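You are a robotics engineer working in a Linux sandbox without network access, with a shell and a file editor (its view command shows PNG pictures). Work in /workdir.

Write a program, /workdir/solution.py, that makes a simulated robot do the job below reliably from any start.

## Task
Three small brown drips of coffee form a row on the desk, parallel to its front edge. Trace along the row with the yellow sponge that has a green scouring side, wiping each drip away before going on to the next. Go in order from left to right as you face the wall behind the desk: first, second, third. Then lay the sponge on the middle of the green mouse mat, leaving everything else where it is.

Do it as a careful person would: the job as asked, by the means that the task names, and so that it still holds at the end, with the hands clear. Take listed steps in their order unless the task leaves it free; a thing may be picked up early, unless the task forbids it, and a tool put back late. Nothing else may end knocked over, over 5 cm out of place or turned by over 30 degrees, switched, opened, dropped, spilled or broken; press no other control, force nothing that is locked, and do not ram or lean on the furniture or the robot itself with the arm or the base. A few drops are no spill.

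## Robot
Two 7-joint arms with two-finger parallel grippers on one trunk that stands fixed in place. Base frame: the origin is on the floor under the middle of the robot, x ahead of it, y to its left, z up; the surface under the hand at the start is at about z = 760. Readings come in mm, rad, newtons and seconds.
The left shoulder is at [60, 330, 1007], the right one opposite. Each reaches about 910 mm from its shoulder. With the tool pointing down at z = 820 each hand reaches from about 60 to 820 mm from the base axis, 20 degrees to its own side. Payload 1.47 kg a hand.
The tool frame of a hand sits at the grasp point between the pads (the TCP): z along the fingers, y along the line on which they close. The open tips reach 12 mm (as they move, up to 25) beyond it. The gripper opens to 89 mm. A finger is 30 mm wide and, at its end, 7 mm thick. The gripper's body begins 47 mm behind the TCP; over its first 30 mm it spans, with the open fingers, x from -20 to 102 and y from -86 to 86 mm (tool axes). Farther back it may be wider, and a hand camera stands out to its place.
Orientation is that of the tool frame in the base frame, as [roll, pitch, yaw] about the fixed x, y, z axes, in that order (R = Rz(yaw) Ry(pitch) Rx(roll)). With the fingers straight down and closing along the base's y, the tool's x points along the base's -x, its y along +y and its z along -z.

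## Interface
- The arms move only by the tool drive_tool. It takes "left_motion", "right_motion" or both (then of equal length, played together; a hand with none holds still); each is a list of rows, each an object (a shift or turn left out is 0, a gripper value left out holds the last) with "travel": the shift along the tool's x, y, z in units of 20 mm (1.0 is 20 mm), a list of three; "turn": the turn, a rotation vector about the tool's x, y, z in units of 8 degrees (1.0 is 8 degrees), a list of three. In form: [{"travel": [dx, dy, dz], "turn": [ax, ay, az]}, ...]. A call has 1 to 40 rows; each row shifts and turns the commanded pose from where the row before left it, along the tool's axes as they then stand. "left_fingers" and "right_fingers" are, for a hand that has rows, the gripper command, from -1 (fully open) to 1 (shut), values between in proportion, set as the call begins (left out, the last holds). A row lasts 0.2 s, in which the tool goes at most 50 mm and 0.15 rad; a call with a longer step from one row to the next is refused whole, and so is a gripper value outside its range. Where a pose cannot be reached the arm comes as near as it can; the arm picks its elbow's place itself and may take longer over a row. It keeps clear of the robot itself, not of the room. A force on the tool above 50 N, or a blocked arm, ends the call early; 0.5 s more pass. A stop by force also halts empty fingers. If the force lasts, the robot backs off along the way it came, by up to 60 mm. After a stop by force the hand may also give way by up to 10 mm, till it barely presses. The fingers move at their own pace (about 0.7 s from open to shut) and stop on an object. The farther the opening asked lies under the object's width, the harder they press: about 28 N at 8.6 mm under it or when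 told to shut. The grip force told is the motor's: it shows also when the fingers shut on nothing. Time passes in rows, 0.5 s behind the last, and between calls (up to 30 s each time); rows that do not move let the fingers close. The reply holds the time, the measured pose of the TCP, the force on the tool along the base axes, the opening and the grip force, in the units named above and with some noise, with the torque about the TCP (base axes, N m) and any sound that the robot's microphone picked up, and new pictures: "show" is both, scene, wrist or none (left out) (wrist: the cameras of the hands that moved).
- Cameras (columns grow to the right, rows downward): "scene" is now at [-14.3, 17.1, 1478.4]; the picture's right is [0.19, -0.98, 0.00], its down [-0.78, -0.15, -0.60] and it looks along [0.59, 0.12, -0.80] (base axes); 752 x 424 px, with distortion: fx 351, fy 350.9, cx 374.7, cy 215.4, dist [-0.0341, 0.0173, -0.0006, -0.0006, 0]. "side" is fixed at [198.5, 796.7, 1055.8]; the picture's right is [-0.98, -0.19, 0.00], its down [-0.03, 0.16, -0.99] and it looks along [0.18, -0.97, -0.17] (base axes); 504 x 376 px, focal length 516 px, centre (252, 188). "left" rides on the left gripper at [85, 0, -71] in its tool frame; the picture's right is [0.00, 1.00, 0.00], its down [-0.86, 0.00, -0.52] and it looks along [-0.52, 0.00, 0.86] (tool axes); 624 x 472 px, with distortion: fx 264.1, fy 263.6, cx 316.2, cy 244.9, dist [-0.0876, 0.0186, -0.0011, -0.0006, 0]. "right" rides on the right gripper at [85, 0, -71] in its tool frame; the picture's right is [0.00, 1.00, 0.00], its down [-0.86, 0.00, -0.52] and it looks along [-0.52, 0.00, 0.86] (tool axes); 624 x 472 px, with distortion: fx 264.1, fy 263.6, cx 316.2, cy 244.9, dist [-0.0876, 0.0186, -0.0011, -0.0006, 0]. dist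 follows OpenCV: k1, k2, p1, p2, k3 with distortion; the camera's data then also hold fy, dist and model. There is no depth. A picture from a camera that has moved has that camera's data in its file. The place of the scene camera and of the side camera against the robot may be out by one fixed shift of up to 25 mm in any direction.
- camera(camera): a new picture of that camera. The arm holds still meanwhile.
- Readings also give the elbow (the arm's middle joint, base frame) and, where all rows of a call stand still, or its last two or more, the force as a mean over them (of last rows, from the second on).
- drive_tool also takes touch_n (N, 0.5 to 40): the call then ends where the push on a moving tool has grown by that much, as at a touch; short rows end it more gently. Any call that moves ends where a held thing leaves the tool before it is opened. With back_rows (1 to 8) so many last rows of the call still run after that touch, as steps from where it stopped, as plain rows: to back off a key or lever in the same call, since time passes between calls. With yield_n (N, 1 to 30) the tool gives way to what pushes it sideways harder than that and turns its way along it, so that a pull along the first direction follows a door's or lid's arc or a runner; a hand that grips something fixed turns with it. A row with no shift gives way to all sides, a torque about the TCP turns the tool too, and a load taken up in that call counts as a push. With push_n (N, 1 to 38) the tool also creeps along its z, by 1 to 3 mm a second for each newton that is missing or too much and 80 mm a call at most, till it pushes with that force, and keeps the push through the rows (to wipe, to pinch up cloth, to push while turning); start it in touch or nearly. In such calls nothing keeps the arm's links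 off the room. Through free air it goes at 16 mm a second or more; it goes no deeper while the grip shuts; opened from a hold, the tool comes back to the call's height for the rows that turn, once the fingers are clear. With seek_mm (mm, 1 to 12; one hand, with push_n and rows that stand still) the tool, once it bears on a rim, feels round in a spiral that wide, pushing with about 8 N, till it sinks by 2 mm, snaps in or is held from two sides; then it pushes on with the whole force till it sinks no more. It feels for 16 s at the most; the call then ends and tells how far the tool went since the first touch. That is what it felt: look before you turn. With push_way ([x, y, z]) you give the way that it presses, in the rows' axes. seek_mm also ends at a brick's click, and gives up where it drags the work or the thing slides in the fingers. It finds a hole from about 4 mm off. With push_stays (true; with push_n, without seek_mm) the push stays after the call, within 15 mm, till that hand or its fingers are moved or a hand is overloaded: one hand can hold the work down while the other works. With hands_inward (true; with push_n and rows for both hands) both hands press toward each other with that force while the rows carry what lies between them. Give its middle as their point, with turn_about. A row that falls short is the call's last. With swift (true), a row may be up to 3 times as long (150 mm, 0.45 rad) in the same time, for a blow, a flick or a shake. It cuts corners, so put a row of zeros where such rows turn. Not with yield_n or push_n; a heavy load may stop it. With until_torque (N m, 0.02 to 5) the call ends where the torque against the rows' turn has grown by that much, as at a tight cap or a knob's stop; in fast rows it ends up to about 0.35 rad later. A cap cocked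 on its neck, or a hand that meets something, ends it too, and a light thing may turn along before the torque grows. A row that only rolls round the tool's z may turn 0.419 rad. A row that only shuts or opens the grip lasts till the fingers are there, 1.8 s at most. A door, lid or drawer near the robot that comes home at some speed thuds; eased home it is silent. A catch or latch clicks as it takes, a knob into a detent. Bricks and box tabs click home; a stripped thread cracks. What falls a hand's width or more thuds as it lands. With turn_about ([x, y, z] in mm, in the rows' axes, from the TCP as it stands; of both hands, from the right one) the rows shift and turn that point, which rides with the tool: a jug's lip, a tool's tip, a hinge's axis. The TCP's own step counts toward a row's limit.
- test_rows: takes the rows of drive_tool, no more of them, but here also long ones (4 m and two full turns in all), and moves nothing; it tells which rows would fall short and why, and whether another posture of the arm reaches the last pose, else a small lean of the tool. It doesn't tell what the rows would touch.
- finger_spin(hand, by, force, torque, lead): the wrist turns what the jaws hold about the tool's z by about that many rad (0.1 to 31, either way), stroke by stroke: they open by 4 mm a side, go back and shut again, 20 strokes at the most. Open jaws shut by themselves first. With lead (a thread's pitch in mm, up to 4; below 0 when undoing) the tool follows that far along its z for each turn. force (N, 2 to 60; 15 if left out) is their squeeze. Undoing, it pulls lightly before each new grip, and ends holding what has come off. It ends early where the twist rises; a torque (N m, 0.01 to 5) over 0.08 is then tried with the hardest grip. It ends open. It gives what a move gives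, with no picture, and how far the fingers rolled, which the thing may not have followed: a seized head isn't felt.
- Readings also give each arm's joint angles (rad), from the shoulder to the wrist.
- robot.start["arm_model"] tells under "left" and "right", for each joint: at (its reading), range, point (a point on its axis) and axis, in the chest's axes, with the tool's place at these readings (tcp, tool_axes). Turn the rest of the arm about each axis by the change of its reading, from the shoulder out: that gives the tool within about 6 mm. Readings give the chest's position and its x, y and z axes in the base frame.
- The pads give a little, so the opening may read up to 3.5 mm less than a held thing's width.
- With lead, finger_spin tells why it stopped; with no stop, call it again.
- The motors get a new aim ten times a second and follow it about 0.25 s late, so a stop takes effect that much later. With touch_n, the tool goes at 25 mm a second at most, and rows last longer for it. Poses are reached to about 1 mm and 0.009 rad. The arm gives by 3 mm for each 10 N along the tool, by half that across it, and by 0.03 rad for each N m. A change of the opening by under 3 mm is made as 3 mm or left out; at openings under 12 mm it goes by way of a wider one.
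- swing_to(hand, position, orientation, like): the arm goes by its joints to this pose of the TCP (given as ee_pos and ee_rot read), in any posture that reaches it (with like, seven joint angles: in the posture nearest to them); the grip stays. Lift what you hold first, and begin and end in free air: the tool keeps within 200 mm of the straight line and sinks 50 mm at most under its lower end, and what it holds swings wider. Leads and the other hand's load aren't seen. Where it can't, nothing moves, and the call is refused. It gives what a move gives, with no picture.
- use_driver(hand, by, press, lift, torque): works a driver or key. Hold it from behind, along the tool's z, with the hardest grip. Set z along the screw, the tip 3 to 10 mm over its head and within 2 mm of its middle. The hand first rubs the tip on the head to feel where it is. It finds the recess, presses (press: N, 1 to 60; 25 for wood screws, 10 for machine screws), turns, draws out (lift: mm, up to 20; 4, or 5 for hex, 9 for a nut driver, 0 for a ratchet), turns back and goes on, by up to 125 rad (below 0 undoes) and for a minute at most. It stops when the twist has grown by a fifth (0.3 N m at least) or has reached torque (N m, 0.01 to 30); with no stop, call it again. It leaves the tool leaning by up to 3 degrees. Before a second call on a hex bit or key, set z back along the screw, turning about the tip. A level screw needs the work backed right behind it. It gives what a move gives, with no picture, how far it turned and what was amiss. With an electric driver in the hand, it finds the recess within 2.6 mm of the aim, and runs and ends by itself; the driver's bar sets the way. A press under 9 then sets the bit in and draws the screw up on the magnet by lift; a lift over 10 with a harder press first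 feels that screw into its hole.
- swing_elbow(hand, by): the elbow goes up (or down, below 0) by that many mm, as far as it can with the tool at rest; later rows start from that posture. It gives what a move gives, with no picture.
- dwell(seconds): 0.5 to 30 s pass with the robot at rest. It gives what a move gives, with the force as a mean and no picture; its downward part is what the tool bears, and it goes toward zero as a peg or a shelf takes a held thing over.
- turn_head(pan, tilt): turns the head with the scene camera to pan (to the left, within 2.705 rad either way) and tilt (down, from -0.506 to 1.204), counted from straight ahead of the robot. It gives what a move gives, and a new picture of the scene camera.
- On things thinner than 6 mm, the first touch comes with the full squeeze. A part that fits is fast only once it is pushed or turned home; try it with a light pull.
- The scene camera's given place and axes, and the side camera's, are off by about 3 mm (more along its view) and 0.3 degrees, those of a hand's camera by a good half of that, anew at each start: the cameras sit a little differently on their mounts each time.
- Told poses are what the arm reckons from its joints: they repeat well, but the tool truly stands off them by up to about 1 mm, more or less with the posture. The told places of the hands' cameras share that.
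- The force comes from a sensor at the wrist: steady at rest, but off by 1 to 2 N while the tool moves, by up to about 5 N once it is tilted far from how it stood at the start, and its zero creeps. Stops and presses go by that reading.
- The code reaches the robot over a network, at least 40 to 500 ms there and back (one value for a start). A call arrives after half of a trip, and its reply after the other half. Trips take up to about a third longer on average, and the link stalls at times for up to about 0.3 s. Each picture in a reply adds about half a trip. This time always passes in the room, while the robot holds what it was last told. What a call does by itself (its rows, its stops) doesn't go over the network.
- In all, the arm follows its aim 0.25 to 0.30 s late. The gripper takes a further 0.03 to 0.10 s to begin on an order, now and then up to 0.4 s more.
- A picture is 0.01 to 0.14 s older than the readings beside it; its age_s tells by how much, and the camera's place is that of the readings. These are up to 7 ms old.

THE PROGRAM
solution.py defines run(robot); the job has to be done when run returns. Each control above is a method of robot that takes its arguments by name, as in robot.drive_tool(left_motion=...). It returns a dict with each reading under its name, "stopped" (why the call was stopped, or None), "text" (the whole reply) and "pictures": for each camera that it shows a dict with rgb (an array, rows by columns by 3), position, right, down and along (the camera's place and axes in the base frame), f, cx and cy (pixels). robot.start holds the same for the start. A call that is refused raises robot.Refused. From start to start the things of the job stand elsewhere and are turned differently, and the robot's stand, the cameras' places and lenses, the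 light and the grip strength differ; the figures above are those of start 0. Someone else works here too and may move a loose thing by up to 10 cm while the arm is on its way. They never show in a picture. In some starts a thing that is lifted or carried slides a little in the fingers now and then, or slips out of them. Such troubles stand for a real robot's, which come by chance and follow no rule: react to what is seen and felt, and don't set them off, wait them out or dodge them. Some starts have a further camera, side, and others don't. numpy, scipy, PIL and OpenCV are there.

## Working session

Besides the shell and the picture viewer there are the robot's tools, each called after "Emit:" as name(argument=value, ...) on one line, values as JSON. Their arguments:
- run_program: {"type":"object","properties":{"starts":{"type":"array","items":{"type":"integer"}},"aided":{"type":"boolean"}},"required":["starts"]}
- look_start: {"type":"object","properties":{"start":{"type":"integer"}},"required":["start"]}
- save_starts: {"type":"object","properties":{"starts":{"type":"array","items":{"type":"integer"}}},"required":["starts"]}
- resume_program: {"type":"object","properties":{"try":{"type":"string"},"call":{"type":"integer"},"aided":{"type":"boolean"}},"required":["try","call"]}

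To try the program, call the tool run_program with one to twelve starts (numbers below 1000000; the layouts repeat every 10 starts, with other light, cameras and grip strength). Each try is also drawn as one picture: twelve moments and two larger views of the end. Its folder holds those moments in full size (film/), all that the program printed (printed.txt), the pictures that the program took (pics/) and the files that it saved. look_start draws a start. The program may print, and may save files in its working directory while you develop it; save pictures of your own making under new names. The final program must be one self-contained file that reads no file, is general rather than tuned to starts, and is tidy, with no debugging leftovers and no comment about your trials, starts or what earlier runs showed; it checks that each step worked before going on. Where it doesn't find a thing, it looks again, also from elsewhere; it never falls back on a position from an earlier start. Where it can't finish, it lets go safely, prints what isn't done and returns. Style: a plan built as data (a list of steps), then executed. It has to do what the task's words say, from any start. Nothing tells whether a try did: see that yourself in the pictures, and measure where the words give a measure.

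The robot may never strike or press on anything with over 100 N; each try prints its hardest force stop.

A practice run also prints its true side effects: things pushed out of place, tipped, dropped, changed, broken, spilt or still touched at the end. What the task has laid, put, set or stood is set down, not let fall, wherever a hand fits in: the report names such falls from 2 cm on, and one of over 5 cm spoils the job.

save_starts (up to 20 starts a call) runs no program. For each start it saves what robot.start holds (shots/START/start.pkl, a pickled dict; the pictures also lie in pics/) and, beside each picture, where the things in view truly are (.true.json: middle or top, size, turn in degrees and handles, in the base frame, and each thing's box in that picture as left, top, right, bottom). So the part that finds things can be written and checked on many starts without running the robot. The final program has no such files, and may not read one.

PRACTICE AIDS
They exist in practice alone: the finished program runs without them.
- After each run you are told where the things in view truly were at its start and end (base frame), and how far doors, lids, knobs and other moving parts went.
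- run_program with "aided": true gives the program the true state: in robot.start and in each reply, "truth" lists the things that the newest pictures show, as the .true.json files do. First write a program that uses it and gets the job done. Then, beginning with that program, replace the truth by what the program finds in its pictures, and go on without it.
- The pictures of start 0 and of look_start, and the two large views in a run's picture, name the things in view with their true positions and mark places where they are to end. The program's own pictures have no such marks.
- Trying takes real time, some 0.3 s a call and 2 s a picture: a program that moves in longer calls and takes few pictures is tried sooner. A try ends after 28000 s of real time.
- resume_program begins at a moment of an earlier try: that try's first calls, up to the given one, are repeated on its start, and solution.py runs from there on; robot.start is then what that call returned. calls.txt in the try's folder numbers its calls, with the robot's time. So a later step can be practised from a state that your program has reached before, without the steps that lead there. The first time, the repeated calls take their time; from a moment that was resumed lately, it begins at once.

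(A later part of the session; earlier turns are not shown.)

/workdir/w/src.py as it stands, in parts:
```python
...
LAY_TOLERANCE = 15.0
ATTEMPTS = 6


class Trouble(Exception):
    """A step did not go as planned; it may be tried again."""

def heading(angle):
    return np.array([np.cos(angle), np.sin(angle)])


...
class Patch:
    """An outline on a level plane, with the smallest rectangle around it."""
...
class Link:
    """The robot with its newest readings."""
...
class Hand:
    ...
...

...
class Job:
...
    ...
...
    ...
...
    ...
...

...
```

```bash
    DOWN = Rotation.from_matrix(np.diag([-1.0, 1.0, -1.0]))

    def __init__(self, link, side):
        self.link, self.side = link, side
        self.sign = 1.0 if side == "left" else -1.0
        self.shoulder = SHOULDER * [1.0, self.sign, 1.0]
        self.parking = PARKING * [1.0, self.sign, 1.0]

    def reading(self, name):
        return self.link.readings[f"{self.side}_{name}"]

    @property
    def position(self):
        return np.array(self.reading("ee_pos"), float)

    @property
    def rotation(self):
        return Rotation.from_euler("xyz", self.reading("ee_rot"))

    @property
    def yaw(self):
        """Counted within the turn that the wrist has room for."""
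        middle = self.sign * np.pi / 2
        return middle + (bearing(self.rotation.apply([-1.0, 0.0, 0.0])) - middle + np.pi) % (2 * np.pi) - np.pi

    @property
    def holding(self):
        return (self.reading("grip_force") > LEAST_GRIP_N
                and GRIP_OPENING - 6.0 < self.reading("gripper_width") < SPONGE_WIDTH)

    def azimuth(self, place):
        return bearing(place[:2] - self.shoulder[:2])

    def wrist_distance(self, point, lean=0.0):
        out = distance(point[:2], self.shoulder[:2]) - WRIST_IN * np.cos(lean) - WRIST_UP * np.sin(lean)
        up = point[2] - self.shoulder[2] + WRIST_UP * np.cos(lean) - WRIST_IN * np.sin(lean)
        return np.hypot(out, up)

    def lean(self, point):
        """The least outward lean of the fingers that brings a point within reach."""
        return LEANS[np.argmin(np.maximum(self.wrist_distance(point, LEANS), WRIST_RANGE[1]))]

    def orientation(self, point, yaw):
        axis = at(-left_of(heading(self.azimuth(point))), 0.0)
        return Rotation.from_rotvec(axis * self.lean(point)) * Rotation.from_euler("z", yaw) * self.DOWN

    def grasp_yaw(self, patch):
        """The nearest yaw that closes the fingers across a patch and that the wrist has room for."""
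        yaws = patch.yaw + np.pi * np.arange(-3, 4)
        turns = self.sign * (yaws - self.azimuth(patch.centre))
        return min(yaws[(turns > 0.2) & (turns < np.pi + 0.4)], key=lambda yaw: abs(yaw - self.yaw))

    def rows_through(self, points, yaw, step):
        """Rows along straight lines through the points; the turn to yaw is made on the first line."""
        position, rotation, begin_yaw = self.position, self.rotation, self.yaw
        yaw = begin_yaw if yaw is None else yaw
        rows = []
        for point in points:
            begin = position
            turn = max(abs(yaw - begin_yaw), (rotation.inv() * self.orientation(point, yaw)).magnitude())
            count = int(max(distance(point, begin) / step, turn / TURN_STEP)) + 1
            for share in np.arange(1, count + 1) / count:
                goal = begin + share * (point - begin)
                aim = self.orientation(goal, begin_yaw + share * (yaw - begin_yaw))
                shift, twist = rotation.inv().apply(goal - position), (rotation.inv() * aim).as_rotvec()
                parts = int(np.linalg.norm(twist) / 0.145) + 1
                for part in range(parts):
                    travel = Rotation.from_rotvec(-twist * part / parts).apply(shift / parts)
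                    rows.append({"travel": (travel / 20.0).tolist(), "turn": (np.degrees(twist) / parts / 8.0).tolist()})
                position, rotation = goal, aim
            begin_yaw = yaw
        return rows

    def drive(self, rows, look=False, **options):
        """Play rows and tell why they were stopped, if they were."""
        for first in range(0, len(rows), 40):
            show = {"show": "wrist"} if look and first + 40 >= len(rows) else {}
            reply = self.link.call("drive_tool", **{f"{self.side}_motion": rows[first:first + 40]}, **show, **options)
            if reply["stopped"]:
                return reply["stopped"]
        return None

    def move(self, points, yaw=None, step=FREE_STEP, look=False, **options):
        """Go through the points and check the arrival. With look, return the view from the last one."""
        stopped = self.drive(self.rows_through(points, yaw, step) + [{}], look, **options)
        if stopped:
            raise Trouble(f"the {self.side} hand was {stopped}")
        axes = 2 if "push_n" in options else 3
        if distance(self.position[:axes], points[-1][:axes]) > 10.0:
            raise Trouble(f"the {self.side} hand fell short of {np.round(points[-1])}")
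        return View(self.link.readings["pictures"][self.side]) if look else None

    def rise(self, z):
        if self.position[2] < z - 5.0:
            self.move([at(self.position, z)], step=CARRY_STEP)

    def set_opening(self, opening):
        self.drive([{}] * 4, **{f"{self.side}_fingers": 1.0 - 2.0 * opening / FULL_OPENING})

    def park(self):
        if distance(self.position, self.parking) > 20.0:
            self.rise(HOVER_Z)
            self.move([self.parking], self.azimuth(self.parking) + self.sign * 0.3)

    def look_at(self, place, z):
        """The view of a place from height z, with the fingers out of its way."""
        self.rise(HOVER_Z)
        spot = at(place - [0.25 * (z - DESK_Z), 0.0], z)
        spot[0] = max(spot[0], PARKING[0])
        return self.move([spot], self.sign * max(0.0, self.sign * self.azimuth(spot) + 0.2), look=True)

    def press_down(self, force):
        """Lower the held sponge till it bears on what is below. Return whether it does."""
        self.drive(self.rows_through([at(self.position, LOWEST_Z)], None, FEEL_STEP), touch_n=2.0)
        for _ in range(3):
            if not self.holding or self.position[2] < LOWEST_Z + 2.0:
                break
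            self.drive([{}] * 5, push_n=force)
            if self.reading("contact_force")[2] > 0.5 * force:
                return self.holding
        return False

    def let_go(self):
        """Set down whatever is held, open the fingers and draw them clear."""
        if self.holding and self.reading("contact_force")[2] < 0.5 * LAY_FORCE:
            self.press_down(LAY_FORCE)
        if self.reading("gripper_width") < FULL_OPENING - 5.0:
            self.set_opening(SPONGE_WIDTH + 4.0)
            self.set_opening(FULL_OPENING)
        self.rise(CLEAR_Z)


# ---------------------------------------------------------------- the job

class Job:
    """What is known of the desk, and the steps that the plan is made of."""

    def __init__(self, robot):
        self.link = Link(robot)
        self.hands = [Hand(self.link, side) for side in ("right", "left")]
        self.hand = self.hands[0]
        self.row = self.mat = None
        self.sponge_place = None  # where the sponge was last seen or felt
        self.sponge_yaw = None
        self.mat_width = self.mat_inset = None
        self.overhang = None  # while the sponge bears on the desk: the offset of its middle from the TCP

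    def overviews(self):
        """Views of the desk, from the head and then from each hand in turn."""
        self.park_hands()
        for pan in (0.0, -0.5, 0.5):
            yield View(self.link.call("turn_head", pan=pan, tilt=0.95)["pictures"]["scene"])
        for hand in self.hands:
            for place in ((400.0, 250.0), (400.0, -50.0), (650.0, 50.0)):
                yield hand.look_at(np.array(place) * [1.0, hand.sign], LOOK_Z + 100.0)
            hand.park()

    def search(self, **finders):
        """Look the desk over till each finder has found its thing."""
        found = {}
        for view in self.overviews():
            for name, finder in finders.items():
                found[name] = found.get(name) or finder(view)
            if all(found.values()):
                self.use(self.hand)
                return list(found.values())
        raise Trouble("cannot see the " + " or the ".join(name for name in found if not found[name]))

    def measure(self, name, finder, place):
        """Find a thing in a close view that is aimed at it; look again from elsewhere where that fails."""
        for shift, z in (((0, 0), LOOK_Z), ((0, 0), LOOK_Z + 40), ((-40, 30), LOOK_Z + 80), ((0, 0), LOOK_Z + 20)):
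            thing = finder(self.hand.look_at(place + shift, z))
            if thing and distance(thing.centre, place) < 50.0:
                return thing
            if thing or shift != (0, 0):
                place = (thing or self.search(**{name: finder})[0]).centre
        raise Trouble(f"cannot get a close view of the {name}")

    def use(self, hand):
        for other in self.hands:
            if other is not hand:
                other.park()
        self.hand = hand

    def choose_hand(self):
        """Take the hand that best reaches the sponge, the row and the mat; over the mat it may lean."""
        def strain(hand):
            near, far = WRIST_RANGE
            sponge, start, end, mat = (hand.wrist_distance(at(place, GRASP_Z)) for place in (
                self.sponge_place, self.row.stroke(0)[0], self.row.stroke(2)[1], self.mat_middle()))
            return max(sponge - far, start - far, end - far, mat - far - 30.0) + 10.0 * max(near - sponge, 0.0)

        self.use(min(self.hands, key=strain))

    def mat_middle(self):
        return self.mat.front + self.mat_inset * self.mat.inward

    def find_whole_mat(self, view):
        mat = find_mat(view)
        return mat if mat and abs(mat.width - self.mat_width) < 0.08 * self.mat_width else None

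    def note_sponge(self, sponge):
        self.sponge_place, self.sponge_yaw = sponge.centre, sponge.yaw

    def carry(self, places, yaw, look=False):
        """Carry the sponge through the places, a little above the desk."""
        hand = self.hand
        self.overhang = None
        hand.rise(CARRY_Z)
        points = [at(place, CARRY_Z + 50.0 * np.sin(hand.lean(at(place, CARRY_Z)))) for place in places]
        view = hand.move(points, yaw, CARRY_STEP, look)
        if not hand.holding:
            raise Trouble("the sponge is no longer in the fingers")
        return view

    def stroke(self, places, force):
        """Wipe through the places, check how the sponge sits, and return the view from the end."""
        hand = self.hand
        points = [at(place - self.overhang, hand.position[2]) for place in places]
        view = hand.move(points, self.row.yaw, WIPE_STEP, look=True, push_n=force)
        foam = view.patches("foam", DESK_Z, 200.0)
        if not hand.holding or not foam or hand.position[2] < LOWEST_Z:
            raise Trouble("the sponge has shifted too far in the fingers")
        inward = heading(hand.yaw)
        overhang = foam[0].span(inward)[0] + SPONGE_LENGTH / 2 - hand.position[:2] @ inward
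        if abs(overhang) > 20.0:
            raise Trouble("the sponge has shifted too far in the fingers")
        self.overhang = overhang * inward
        return view

    def recover(self):
        """Leave the sponge lying safely, with the fingers open and clear of it."""
        self.overhang = None
        if self.hand.reading("gripper_width") < FULL_OPENING - 5.0:
            self.sponge_place, self.sponge_yaw = self.hand.position[:2], self.hand.yaw
        self.hand.let_go()

    # The steps of the plan.

    def park_hands(self):
        for hand in sorted(self.hands, key=lambda hand: hand is not self.hand):
            hand.park()

    def survey(self):
        sponge, self.row, self.mat = self.search(sponge=find_sponge, drips=find_row, mat=find_mat)
        self.note_sponge(sponge)

    def measure_mat(self):
        self.mat = self.measure("mat", find_mat, self.mat.centre)
        self.mat_width, self.mat_inset = self.mat.width, self.mat.inset

    def measure_drips(self):
        self.row = self.measure("drips", find_row, self.row.centre)

    def take_sponge(self):
        """Close in on the sponge, looking anew at each height, and grip it across its width."""
        if self.hand.holding:
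            return
        heights, level = (HOVER_Z, CLEAR_Z, GRASP_Z), 0
        for _ in range(12):
            if level == 0:
                self.hand.rise(HOVER_Z)
                self.choose_hand()
            hand = self.hand
            aim = Patch(self.sponge_place + np.outer([0.0, 1.0, -1.0], heading(self.sponge_yaw)))
            aim.centre, aim.yaw = self.sponge_place, self.sponge_yaw
            guard = {"touch_n": 4.0, "step": 10.0} if level == 2 else {}
            sponge = find_sponge(hand.move([at(aim.centre, heights[level])], hand.grasp_yaw(aim), look=True, **guard))
            if sponge is None:
                hand.rise(HOVER_Z)
                self.note_sponge(self.measure("sponge", find_sponge, self.sponge_place))
                level = 0
                continue
            self.note_sponge(sponge)
            in_line = (distance(sponge.centre, hand.position[:2]) < (25.0, 10.0, 8.0)[level]
                       and abs(hand.grasp_yaw(sponge) - hand.yaw) < (0.35, 0.17, 0.14)[level])
            if in_line and level == 2:
                hand.set_opening(GRIP_OPENING)
                if not hand.holding:
                    raise Trouble("the fingers did not get hold of the sponge")
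                return
            level = level + 1 if in_line else 0
        raise Trouble("could not line the fingers up with the sponge")

    def wipe(self, index):
        """Wipe over a drip and back, till the views from both ends of the stroke show its place clean."""
        start, end = self.row.stroke(index)
        self.take_sponge()
        if self.overhang is None:
            self.carry(self.row.detour(self.hand.position[:2], index) + [start], self.row.yaw)
            if not self.hand.press_down(WIPE_FORCES[0]):
                raise Trouble("the sponge does not bear on the desk")
            self.overhang = np.zeros(2)
            self.stroke([start], WIPE_FORCES[0])
        shift = np.zeros(2)
        for force in WIPE_FORCES:
            views = [self.stroke([start + shift, end + shift], force), self.stroke([start + shift], force)]
            specks, clean_share = inspect_drip(views, self.row.drips[index])
            if len(specks) == 0 and clean_share > 0.9:
                return
            if len(specks):
                aside = (specks - start) @ self.row.inward
                shift = np.clip((aside.min() + aside.max()) / 2, -20.0, 20.0) * self.row.inward
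        raise Trouble("the drip's place does not look clean")

    def lay_sponge(self):
        """Set the sponge down on the middle of the mat, and check from above that it lies there."""
        if not self.hand.holding:
            self.mat = self.measure("mat", self.find_whole_mat, self.mat.centre)
            self.take_sponge()
        hand = self.hand
        yaw = hand.sign * max(hand.sign * self.mat.yaw, hand.sign * hand.azimuth(self.mat_middle()) + 0.2)
        mat = self.find_whole_mat(self.carry([self.mat_middle() - 60.0 * self.mat.inward], yaw, look=True))
        if mat is None:
            raise Trouble("the mat is not where it was")
        self.mat = mat
        middle = self.mat_middle()
        tipping = 35.0 * np.sin(hand.lean(at(middle, CARRY_Z))) * heading(hand.azimuth(middle))
        self.carry([middle - tipping], yaw)
        if not hand.press_down(LAY_FORCE):
            raise Trouble("the sponge does not bear on the mat")
        self.recover()
        self.mat = self.measure("mat", self.find_whole_mat, middle)
        self.note_sponge(self.measure("sponge", find_sponge, middle))
        miss = distance(self.sponge_place, self.mat_middle())
        if miss > LAY_TOLERANCE:
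            raise Trouble(f"the sponge lies {miss:.0f} mm from the middle of the mat")


Step = namedtuple("Step", "name action arguments", defaults=[()])

PLAN = [
    Step("find the sponge, the drips and the mouse mat", Job.survey),
    Step("measure the mouse mat", Job.measure_mat),
    Step("measure the drips", Job.measure_drips),
    Step("take the sponge", Job.take_sponge),
    Step("wipe the first drip away", Job.wipe, (0,)),
    Step("wipe the second drip away", Job.wipe, (1,)),
    Step("wipe the third drip away", Job.wipe, (2,)),
    Step("lay the sponge on the middle of the mouse mat", Job.lay_sponge),
    Step("move the hands clear", Job.park_hands),
]


def carry_out(job, step):
    """Try a step till it has worked, letting go safely between the attempts. Return whether it has."""
    for attempt in range(ATTEMPTS):
        try:
            if attempt:
                job.recover()
            step.action(job, *step.arguments)
            return True
        except Trouble as trouble:
            print(f"Trouble at '{step.name}': {trouble}")
    return False


def run(robot):
    job = Job(robot)
    for number, step in enumerate(PLAN):
        if carry_out(job, step):
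            print(f"Done: {step.name}")
            continue
        try:
            job.recover()
            job.park_hands()
        except Trouble as trouble:
            print(f"The hands could not be moved clear: {trouble}")
        print("Not done: " + "; ".join(left.name for left in PLAN[number:]))
        return
E
cd w; cat > off.py <<'E'
from geo import *
from col import truth
import src, time
for s in range(40):
    d=load(s); t=truth(s); m=np.array(t['green mouse mat']['top'])[:2]; sp=t['sponge']; c=np.array(sp['corners'])[:,:2]
    e=max([c[1]-c[0],c[2]-c[1]],key=np.linalg.norm); yaw=np.arctan2(e[1],e[0])
    for cam in ['scene','right','left']:
        t0=time.time(); v=src.View(d['pictures'][cam]); a=src.find_sponge(v); r=src.find_row(v); k=src.find_mat(v)
        o=f'{s:2d} {cam:5s} '
        o+= f'sp {np.round(a.centre-sp["centre"][:2])} {np.degrees((a.yaw-yaw+np.pi/2)%np.pi-np.pi/2):.0f}d {a.length:.0f}x{a.width:.0f} ' if a else 'sp - '
        o+= f'| row {[list(map(int,np.round(p.centre-m))) for p in r.drips]} {[int(p.length) for p in r.drips]} ' if r else '| row - '
        o+= f'| mat {np.round(k.front+k.inset*k.inward-m)} {k.width:.0f}x{k.depth:.0f} in {k.inset:.0f} {np.degrees(k.yaw):.1f}' if k else '| mat -'
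        if cam!='left' or a or r: print(o, f'{time.time()-t0:.2f}s')
E
python3 off.py
```

```text
 0 scene sp [ 4. -6.] 0d 92x62 | row [[-363, 310], [-359, 168], [-362, 26]] [54, 52, 51] | mat [15.  3.] 247x169 in 72 -2.4 0.11s
 0 right sp [-1. -2.] 0d 92x63 | row - | mat [  1. -29.] 199x172 in 79 2.7 0.10s
 1 scene sp [10. -1.] 0d 90x60 | row [[-355, 321], [-352, 177], [-355, 34]] [54, 51, 49] | mat [21. 10.] 249x167 in 69 -2.9 0.10s
 1 right sp - | row - | mat [7. 4.] 247x188 in 77 -2.6 0.04s
 1 left  sp - | row [[-368, 311], [-364, 172], [-367, 29]] [57, 55, 54] | mat [2. 5.] 248x189 in 70 -2.7 0.04s
 2 scene sp [ 4. -1.] 0d 90x60 | row [[-363, 315], [-359, 171], [-363, 30]] [53, 50, 48] | mat [8. 7.] 247x165 in 68 -2.9 0.10s
 2 right sp [ 2. -0.] 0d 91x61 | row - | mat [3. 6.] 243x167 in 68 -2.0 0.09s
 2 left  sp - | row [[-368, 311], [-364, 171], [-366, 30]] [57, 55, 54] | mat [-7.  8.] 247x186 in 61 -2.3 0.09s
 3 scene sp [ 2. -4.] 1d 93x62 | row [[-364, 320], [-359, 175], [-363, 32]] [54, 52, 49] | mat [14.  8.] 249x167 in 69 -2.6 0.08s
 3 right sp - | row - | mat [-1. 10.] 248x169 in 67 -2.0 0.12s
 3 left  sp - | row [[-370, 310], [-366, 171], [-369, 30]] [58, 56, 53] | mat [-11.   9.] 245x186 in 60 -2.3 0.05s
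 4 scene sp [11. -3.] -1d 89x60 | row [[-358, 317], [-355, 173], [-358, 29]] [53, 51, 48] | mat [19.  6.] 250x168 in 69 -3.1 0.05s
 4 right sp [ 0. -1.] -1d 91x61 | row - | mat [6. 3.] 242x185 in 75 -3.9 0.04s
 4 left  sp [-0.  4.] -1d 93x62 | row [[-365, 313], [-363, 173], [-367, 31]] [56, 55, 52] | mat [-8.  8.] 245x165 in 57 -2.6 0.04s
 5 scene sp [ 9. -4.] 0d 90x60 | row [[-361, 313], [-356, 171], [-359, 28]] [53, 49, 45] | mat [14.  6.] 248x168 in 67 -2.4 0.04s
 5 right sp [-1.  2.] -0d 90x62 | row - | mat [4. 7.] 242x181 in 74 -2.6 0.04s
 6 scene sp [  8. -10.] -0d 90x60 | row [[-358, 308], [-354, 166], [-357, 24]] [54, 50, 49] | mat [17. -1.] 247x168 in 70 -3.0 0.05s
 6 right sp [4. 2.] -0d 93x62 | row - | mat [  2. -29.] 193x169 in 78 3.9 0.04s
 7 scene sp [6. 1.] -1d 91x60 | row [[-359, 319], [-354, 177], [-361, 33]] [52, 49, 47] | mat [12. 32.] 200x162 in 64 -3.1 0.04s
 7 right sp [-2. -3.] 0d 93x62 | row - | mat [10.  4.] 245x187 in 77 -2.1 0.04s
 8 scene sp [ 9. -1.] -0d 91x61 | row [[-361, 320], [-357, 177], [-359, 32]] [56, 53, 49] | mat [23. 10.] 250x171 in 71 -2.2 0.06s
 8 right sp [ 2. -1.] 0d 91x62 | row - | mat [  2. -11.] 215x170 in 73 -0.6 0.06s
 8 left  sp - | row [[-362, 306], [-361, 169], [-365, 28]] [58, 55, 53] | mat [-2.  3.] 245x187 in 65 -3.0 0.05s
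 9 scene sp [ 8. -0.] -0d 92x60 | row [[-360, 317], [-356, 173], [-357, 32]] [53, 46, 44] | mat [ 9. 10.] 238x163 in 59 -2.6 0.06s
 9 right sp - | row [[-371, 309], [-366, 170], [-369, 28]] [56, 56, 52] | mat [1. 5.] 244x185 in 72 -2.5 0.06s
 9 left  sp - | row [[-372, 308], [-368, 168], [-372, 27]] [57, 54, 53] | mat [-14.   6.] 245x186 in 58 -2.6 0.05s
10 scene sp [ 6. -6.] 1d 91x60 | row [[-362, 315], [-358, 171], [-360, 27]] [53, 53, 49] | mat [16.  6.] 248x169 in 69 -2.4 0.06s
10 right sp - | row - | mat [-11.   4.] 243x165 in 57 -2.3 0.06s
11 scene sp [ 6. -7.] -0d 90x59 | row [[-360, 315], [-357, 171], [-360, 29]] [54, 51, 43] | mat [17.  5.] 248x167 in 68 -2.6 0.05s
11 right sp [ 3. -1.] -0d 93x64 | row - | mat [1. 5.] 246x173 in 68 -2.3 0.04s
12 scene sp [12. -6.] 0d 90x60 | row [[-359, 314], [-352, 172], [-357, 27]] [54, 51, 50] | mat [21.  4.] 249x165 in 68 -2.2 0.05s
12 right sp [-0.  0.] 0d 93x63 | row - | mat [-7.  7.] 248x180 in 62 -2.5 0.05s
13 scene sp [ 6. -9.] -0d 90x60 | row [[-360, 316], [-356, 170], [-360, 27]] [54, 50, 46] | mat [10.  5.] 248x166 in 61 -2.5 0.05s
13 right sp - | row - | mat [9. 1.] 233x186 in 75 -2.6 0.05s
13 left  sp - | row [[-368, 313], [-365, 173], [-368, 33]] [58, 55, 53] | mat [11.  6.] 245x187 in 82 -3.1 0.05s
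14 scene sp [ 5. -5.] -1d 90x59 | row [[-364, 313], [-360, 169], [-363, 27]] [54, 53, 50] | mat [7. 3.] 247x163 in 64 -2.6 0.05s
14 right sp [1. 1.] 0d 92x62 | row - | mat [8. 7.] 243x186 in 76 -2.5 0.04s
15 scene sp [6. 0.] -0d 90x60 | row [[-363, 321], [-359, 178], [-362, 34]] [54, 51, 49] | mat [14. 11.] 248x166 in 68 -2.7 0.07s
15 right sp [-2.  1.] -1d 92x61 | row - | mat [2. 7.] 244x168 in 71 -2.4 0.04s
15 left  sp - | row [[-364, 312], [-359, 173], [-362, 33]] [57, 55, 53] | mat [ 3. 11.] 245x187 in 68 -2.8 0.05s
16 scene sp [ 4. -5.] 0d 91x61 | row [[-365, 315], [-360, 170], [-363, 28]] [53, 51, 47] | mat [12.  6.] 248x157 in 66 -3.5 0.06s
16 right sp [-1.  0.] -0d 92x61 | row - | mat [ -7. -34.] 176x169 in 69 2.4 0.04s
16 left  sp - | row [[-368, 312], [-365, 171], [-367, 29]] [56, 55, 54] | mat [1. 7.] 246x186 in 68 -2.5 0.04s
17 scene sp [14. -8.] 1d 91x61 | row [[-358, 316], [-352, 170], [-355, 27]] [53, 50, 47] | mat [27.  5.] 251x169 in 70 -2.3 0.04s
17 right sp [-0.  0.] 0d 92x62 | row - | mat [5. 1.] 234x185 in 75 -2.4 0.05s
17 left  sp - | row [[-366, 308], [-362, 169], [-365, 27]] [58, 56, 53] | mat [20.  3.] 246x188 in 85 -2.7 0.04s
18 scene sp [8. 2.] 0d 91x60 | row [[-362, 322], [-357, 177], [-361, 34]] [54, 50, 50] | mat [17. 12.] 252x169 in 68 -2.5 0.05s
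18 right sp [ 3. -1.] 0d 91x62 | row - | mat [4. 7.] 244x176 in 70 -2.2 0.04s
18 left  sp - | row [[-367, 310], [-364, 170], [-367, 28]] [57, 56, 54] | mat [-2. -9.] 224x165 in 65 -2.7 0.05s
19 scene sp [ 4. -4.] -0d 93x62 | row [[-362, 311], [-357, 170], [-360, 25]] [56, 52, 51] | mat [18.  2.] 249x190 in 74 -2.7 0.06s
19 right sp - | row - | mat [5. 6.] 244x185 in 75 -3.6 0.04s
19 left  sp - | row [[-365, 308], [-362, 169], [-364, 27]] [57, 56, 53] | mat [-5.  4.] 247x189 in 61 -2.6 0.05s
20 scene sp [ 9. -9.] 0d 92x62 | row [[-355, 311], [-351, 168], [-355, 24]] [56, 53, 50] | mat [25. -1.] 251x168 in 70 -2.3 0.05s
20 right sp - | row - | mat [-9.  6.] 247x175 in 61 -2.1 0.04s
20 left  sp - | row [[-369, 311], [-366, 172], [-369, 31]] [56, 54, 52] | mat [-15.   9.] 243x183 in 55 -2.5 0.04s
21 scene sp [2. 7.] 0d 87x55 | row [[-365, 318], [-359, 178], [-365, 37]] [53, 46, 46] | mat [ 4. 15.] 241x162 in 65 -2.4 0.04s
21 right sp - | row - | mat [11. -3.] 234x190 in 75 -2.9 0.04s
21 left  sp - | row [[-368, 310], [-364, 171], [-367, 31]] [56, 54, 53] | mat [-1.  7.] 243x185 in 66 -2.7 0.04s
22 scene sp [16.  0.] 1d 92x61 | row [[-354, 324], [-348, 179], [-351, 34]] [55, 50, 49] | mat [29. 11.] 252x169 in 70 -2.7 0.10s
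22 right sp [-2.  1.] 1d 95x64 | row - | mat [-6. 10.] 249x180 in 63 -2.0 0.05s
22 left  sp - | row [[-367, 311], [-362, 173], [-365, 32]] [57, 54, 53] | mat [-3.  9.] 239x161 in 63 -2.0 0.06s
23 scene sp [ 10. -11.] 1d 90x60 | row [[-356, 313], [-352, 168], [-354, 25]] [54, 48, 47] | mat [21.  1.] 249x167 in 67 -3.5 0.07s
23 right sp - | row - | mat [8. 7.] 247x190 in 75 -2.4 0.05s
23 left  sp - | row [[-368, 311], [-364, 171], [-366, 28]] [58, 57, 55] | mat [3. 6.] 250x191 in 67 -2.3 0.06s
24 scene sp [16.  1.] -1d 93x62 | row [[-353, 322], [-350, 177], [-352, 34]] [54, 49, 46] | mat [25.  8.] 248x167 in 68 -2.9 0.07s
24 right sp [-1. -1.] -0d 93x63 | row - | mat [8. 6.] 249x186 in 77 -2.9 0.05s
25 scene sp [5. 6.] -2d 91x59 | row [[-362, 322], [-358, 178], [-361, 36]] [54, 49, 48] | mat [10. 15.] 248x187 in 66 -2.7 0.06s
25 right sp [ 1. -1.] -0d 91x62 | row - | mat [ 6. -2.] 234x185 in 76 -2.5 0.05s
25 left  sp - | row [[-369, 308], [-365, 168], [-368, 25]] [57, 55, 53] | mat [-5.  2.] 249x187 in 60 -2.2 0.09s
26 scene sp [13. -2.] 0d 89x59 | row [[-356, 319], [-351, 175], [-353, 32]] [50, 48, 44] | mat [23. 11.] 247x167 in 67 -2.1 0.10s
26 right sp - | row - | mat [3. 5.] 248x189 in 74 -2.6 0.09s
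26 left  sp - | row [[-369, 312], [-366, 172], [-369, 30]] [57, 56, 54] | mat [-13.   9.] 245x185 in 58 -2.5 0.10s
27 scene sp [11. -2.] -0d 89x59 | row [[-358, 320], [-351, 177], [-357, 32]] [52, 50, 47] | mat [16. 27.] 212x162 in 62 -2.6 0.05s
27 right sp [-1.  1.] -0d 92x62 | row [[-368, 310], [-364, 170], [-367, 30]] [57, 54, 52] | mat [6. 6.] 246x188 in 75 -2.9 0.04s
27 left  sp - | row [[-368, 313], [-365, 174], [-368, 34]] [56, 54, 53] | mat [-10.  -4.] 209x162 in 63 -2.2 0.04s
28 scene sp [10. -2.] -0d 92x62 | row [[-358, 318], [-354, 173], [-357, 31]] [55, 51, 49] | mat [15.  7.] 251x190 in 65 -3.0 0.06s
28 right sp - | row - | mat [4. 3.] 246x187 in 77 -2.4 0.05s
29 scene sp [10. -3.] -1d 93x61 | row [[-356, 316], [-351, 173], [-352, 28]] [54, 49, 45] | mat [19. 30.] 194x167 in 62 -3.1 0.05s
29 right sp - | row - | mat [10.  7.] 251x189 in 76 -2.4 0.06s
29 left  sp - | row [[-368, 311], [-365, 172], [-368, 30]] [56, 54, 52] | mat [-1.  7.] 247x187 in 67 -2.5 0.04s
30 scene sp [ 4. -2.] 0d 91x61 | row [[-363, 315], [-358, 174], [-361, 30]] [55, 51, 49] | mat [5. 6.] 247x164 in 62 -3.0 0.05s
30 right sp [ 0. -0.] 0d 91x63 | row - | mat [5. 3.] 243x185 in 76 -2.7 0.04s
30 left  sp - | row [[-368, 309], [-365, 170], [-368, 30]] [54, 53, 52] | mat [-6.  6.] 242x182 in 64 -2.5 0.04s
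31 scene sp [-2. -0.] -1d 90x60 | row [[-367, 319], [-363, 177], [-367, 32]] [52, 52, 49] | mat [2. 9.] 248x168 in 65 -2.9 0.06s
31 right sp [ 1. -0.] -0d 92x64 | row - | mat [2. 6.] 246x174 in 71 -2.0 0.06s
31 left  sp - | row [[-367, 307], [-362, 169], [-365, 27]] [57, 56, 53] | mat [-5.  5.] 247x187 in 60 -2.4 0.06s
32 scene sp [12.  6.] 1d 91x62 | row [[-354, 328], [-351, 183], [-354, 39]] [56, 53, 52] | mat [28. 15.] 252x192 in 75 -3.1 0.11s
32 right sp [-3. -2.] 0d 92x61 | row - | mat [-3.  4.] 243x169 in 67 -2.5 0.09s
32 left  sp [-0.  1.] 1d 92x58 | row [[-368, 308], [-364, 169], [-367, 27]] [55, 54, 50] | mat [-3.  6.] 243x162 in 64 -2.5 0.06s
33 scene sp [ 6. -5.] 0d 93x62 | row [[-362, 318], [-357, 174], [-358, 31]] [55, 52, 50] | mat [20.  8.] 249x169 in 72 -2.1 0.05s
33 right sp - | row - | mat [-0.  5.] 242x166 in 69 -2.4 0.05s
33 left  sp - | row [[-371, 308], [-367, 168], [-369, 26]] [57, 55, 54] | mat [-2.  4.] 246x187 in 68 -2.3 0.04s
34 scene sp [ 11. -14.] 0d 91x59 | row [[-357, 305], [-354, 161], [-358, 19]] [54, 50, 49] | mat [20. -7.] 248x167 in 68 -3.0 0.05s
34 right sp - | row - | mat [9. 7.] 248x189 in 77 -2.4 0.05s
35 scene sp [ 4. -9.] -0d 90x60 | row [[-363, 311], [-359, 169], [-364, 25]] [54, 50, 48] | mat [12.  0.] 249x173 in 68 -2.6 0.06s
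35 right sp [ 2. -2.] -0d 92x62 | row - | mat [2. 4.] 244x171 in 70 -2.2 0.05s
36 scene sp [ 8. -9.] -0d 90x61 | row [[-359, 313], [-354, 170], [-357, 27]] [53, 51, 50] | mat [20.  3.] 250x168 in 70 -1.9 0.05s
36 right sp [-2. -2.] -0d 94x63 | row - | mat [  4. -21.] 190x174 in 71 -2.2 0.05s
37 scene sp [ 4. -2.] -0d 91x60 | row [[-365, 315], [-361, 172], [-364, 31]] [51, 50, 46] | mat [4. 9.] 245x161 in 60 -2.3 0.06s
37 right sp [-2. -1.] 0d 93x63 | row - | mat [9. 5.] 247x190 in 77 -3.1 0.05s
37 left  sp - | row [[-368, 308], [-364, 169], [-367, 26]] [56, 55, 53] | mat [13.  3.] 247x186 in 81 -2.9 0.05s
38 scene sp [11.  1.] 0d 92x62 | row [[-357, 321], [-353, 177], [-356, 34]] [55, 54, 51] | mat [14. 11.] 251x167 in 62 -2.8 0.06s
38 right sp [-2. -1.] -0d 93x63 | row - | mat [7. 0.] 237x187 in 76 -2.7 0.05s
38 left  sp - | row [[-371, 314], [-366, 174], [-368, 34]] [57, 55, 54] | mat [-7. 14.] 244x162 in 64 -1.9 0.04s
39 scene sp [ 8. -3.] -0d 92x60 | row [[-358, 312], [-354, 170], [-356, 27]] [54, 51, 45] | mat [13. 26.] 203x168 in 60 -2.5 0.05s
39 right sp - | row - | mat [10.  7.] 250x189 in 76 -2.8 0.05s
39 left  sp - | row [[-366, 310], [-363, 170], [-367, 28]] [57, 55, 53] | mat [3. 5.] 247x189 in 66 -2.4 0.04s
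```

```bash
cd /workdir; python3 - <<'E'
s=open('w/src.py').read()
s=s.replace('''        self.row = self.mat = None
        self.sponge_place = None  # where the sponge was last seen or felt
        self.sponge_yaw = None
''','''        self.row = self.mat = None
        self.sponge = None  # where the sponge was last seen or let go
''')
s=s.replace('''    def note_sponge(self, sponge):
        self.sponge_place, self.sponge_yaw = sponge.centre, sponge.yaw

''','')
s=s.replace("self.sponge_place, self.sponge_yaw = self.hand.position[:2], self.hand.yaw","self.sponge = Spot(self.hand.position[:2], self.hand.yaw)")
s=s.replace('''        sponge, self.row, self.mat = self.search(sponge=find_sponge, drips=find_row, mat=find_mat)
        self.note_sponge(sponge)
''','''        self.sponge, self.row, self.mat = self.search(sponge=find_sponge, drips=find_row, mat=find_mat)
''')
s=s.replace('''            hand = self.hand
            aim = Patch(self.sponge_place + np.outer([0.0, 1.0, -1.0], heading(self.sponge_yaw)))
            aim.centre, aim.yaw = self.sponge_place, self.sponge_yaw
''','''            hand, aim = self.hand, self.sponge
''')
s=s.replace('self.note_sponge(self.measure("sponge", find_sponge, self.sponge_place))','self.sponge = self.measure("sponge", find_sponge, aim.centre)')
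s=s.replace('self.note_sponge(self.measure("sponge", find_sponge, middle))','self.sponge = self.measure("sponge", find_sponge, middle)')
s=s.replace('self.note_sponge(sponge)','self.sponge = sponge').replace('self.sponge_place','self.sponge.centre')
s=s.replace('''ATTEMPTS = 6

''','''ATTEMPTS = 6

Spot = namedtuple("Spot", "centre yaw")

''')
open('w/src.py','w').write(s)
E
cat > w/dbg.py <<'E'


# ---- development logging (not part of the final program)
_call = Link.call
def _logged(self, control, **a):
    r = _call(self, control, **a)
    h = 'left' if 'left_motion' in a else 'right'
    o = {k: (round(v, 2) if isinstance(v, float) else v) for k, v in a.items() if not k.endswith('_motion')}
    print(f"  [{r['time']:.1f}] {control[:5]} {h[0]} n={len(a.get(h + '_motion', []))} {o} p={r[h + '_ee_pos']} r={r[h + '_ee_rot']} F={r[h + '_contact_force']} w={r[h + '_gripper_width']} g={r[h + '_grip_force']} j4,7={r[h + '_joint angles'][3]},{r[h + '_joint angles'][6]} {r['stopped'] or ''}",
          *[l for l in r['text'].split('\n') if 'sound' in l or 'heard' in l or 'short' in l or 'reach' in l])
    return r
Link.call = _logged
def _wrap(f, fmt):
    def g(*a):
        r = f(*a); print('     ', f.__name__, fmt(r) if r is not None else None); return r
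    return g
find_sponge = _wrap(find_sponge, lambda s: f'{s.centre.round(1)} yaw {np.degrees(s.yaw):.1f} {s.length:.0f}x{s.width:.0f}')
find_row = _wrap(find_row, lambda r: [(d.centre.round(1).tolist(), round(float(d.length))) for d in r.drips])
find_mat = _wrap(find_mat, lambda m: f'front {m.front.round(1)} yaw {np.degrees(m.yaw):.1f} {m.width:.0f}x{m.depth:.0f} inset {m.inset:.0f}')
inspect_drip = _wrap(inspect_drip, lambda r: f'specks {len(r[0])} clean {r[1]:.2f}')
_stroke = Job.stroke
def _st(self, *a):
    v = _stroke(self, *a); print('      overhang', self.overhang.round(1)); return v
Job.stroke = _st
E
cat w/src.py w/dbg.py > solution.py; python3 -c "import solution"; grep -n "sponge_yaw\|note_sponge" solution.py
```

```text
(no output)
```

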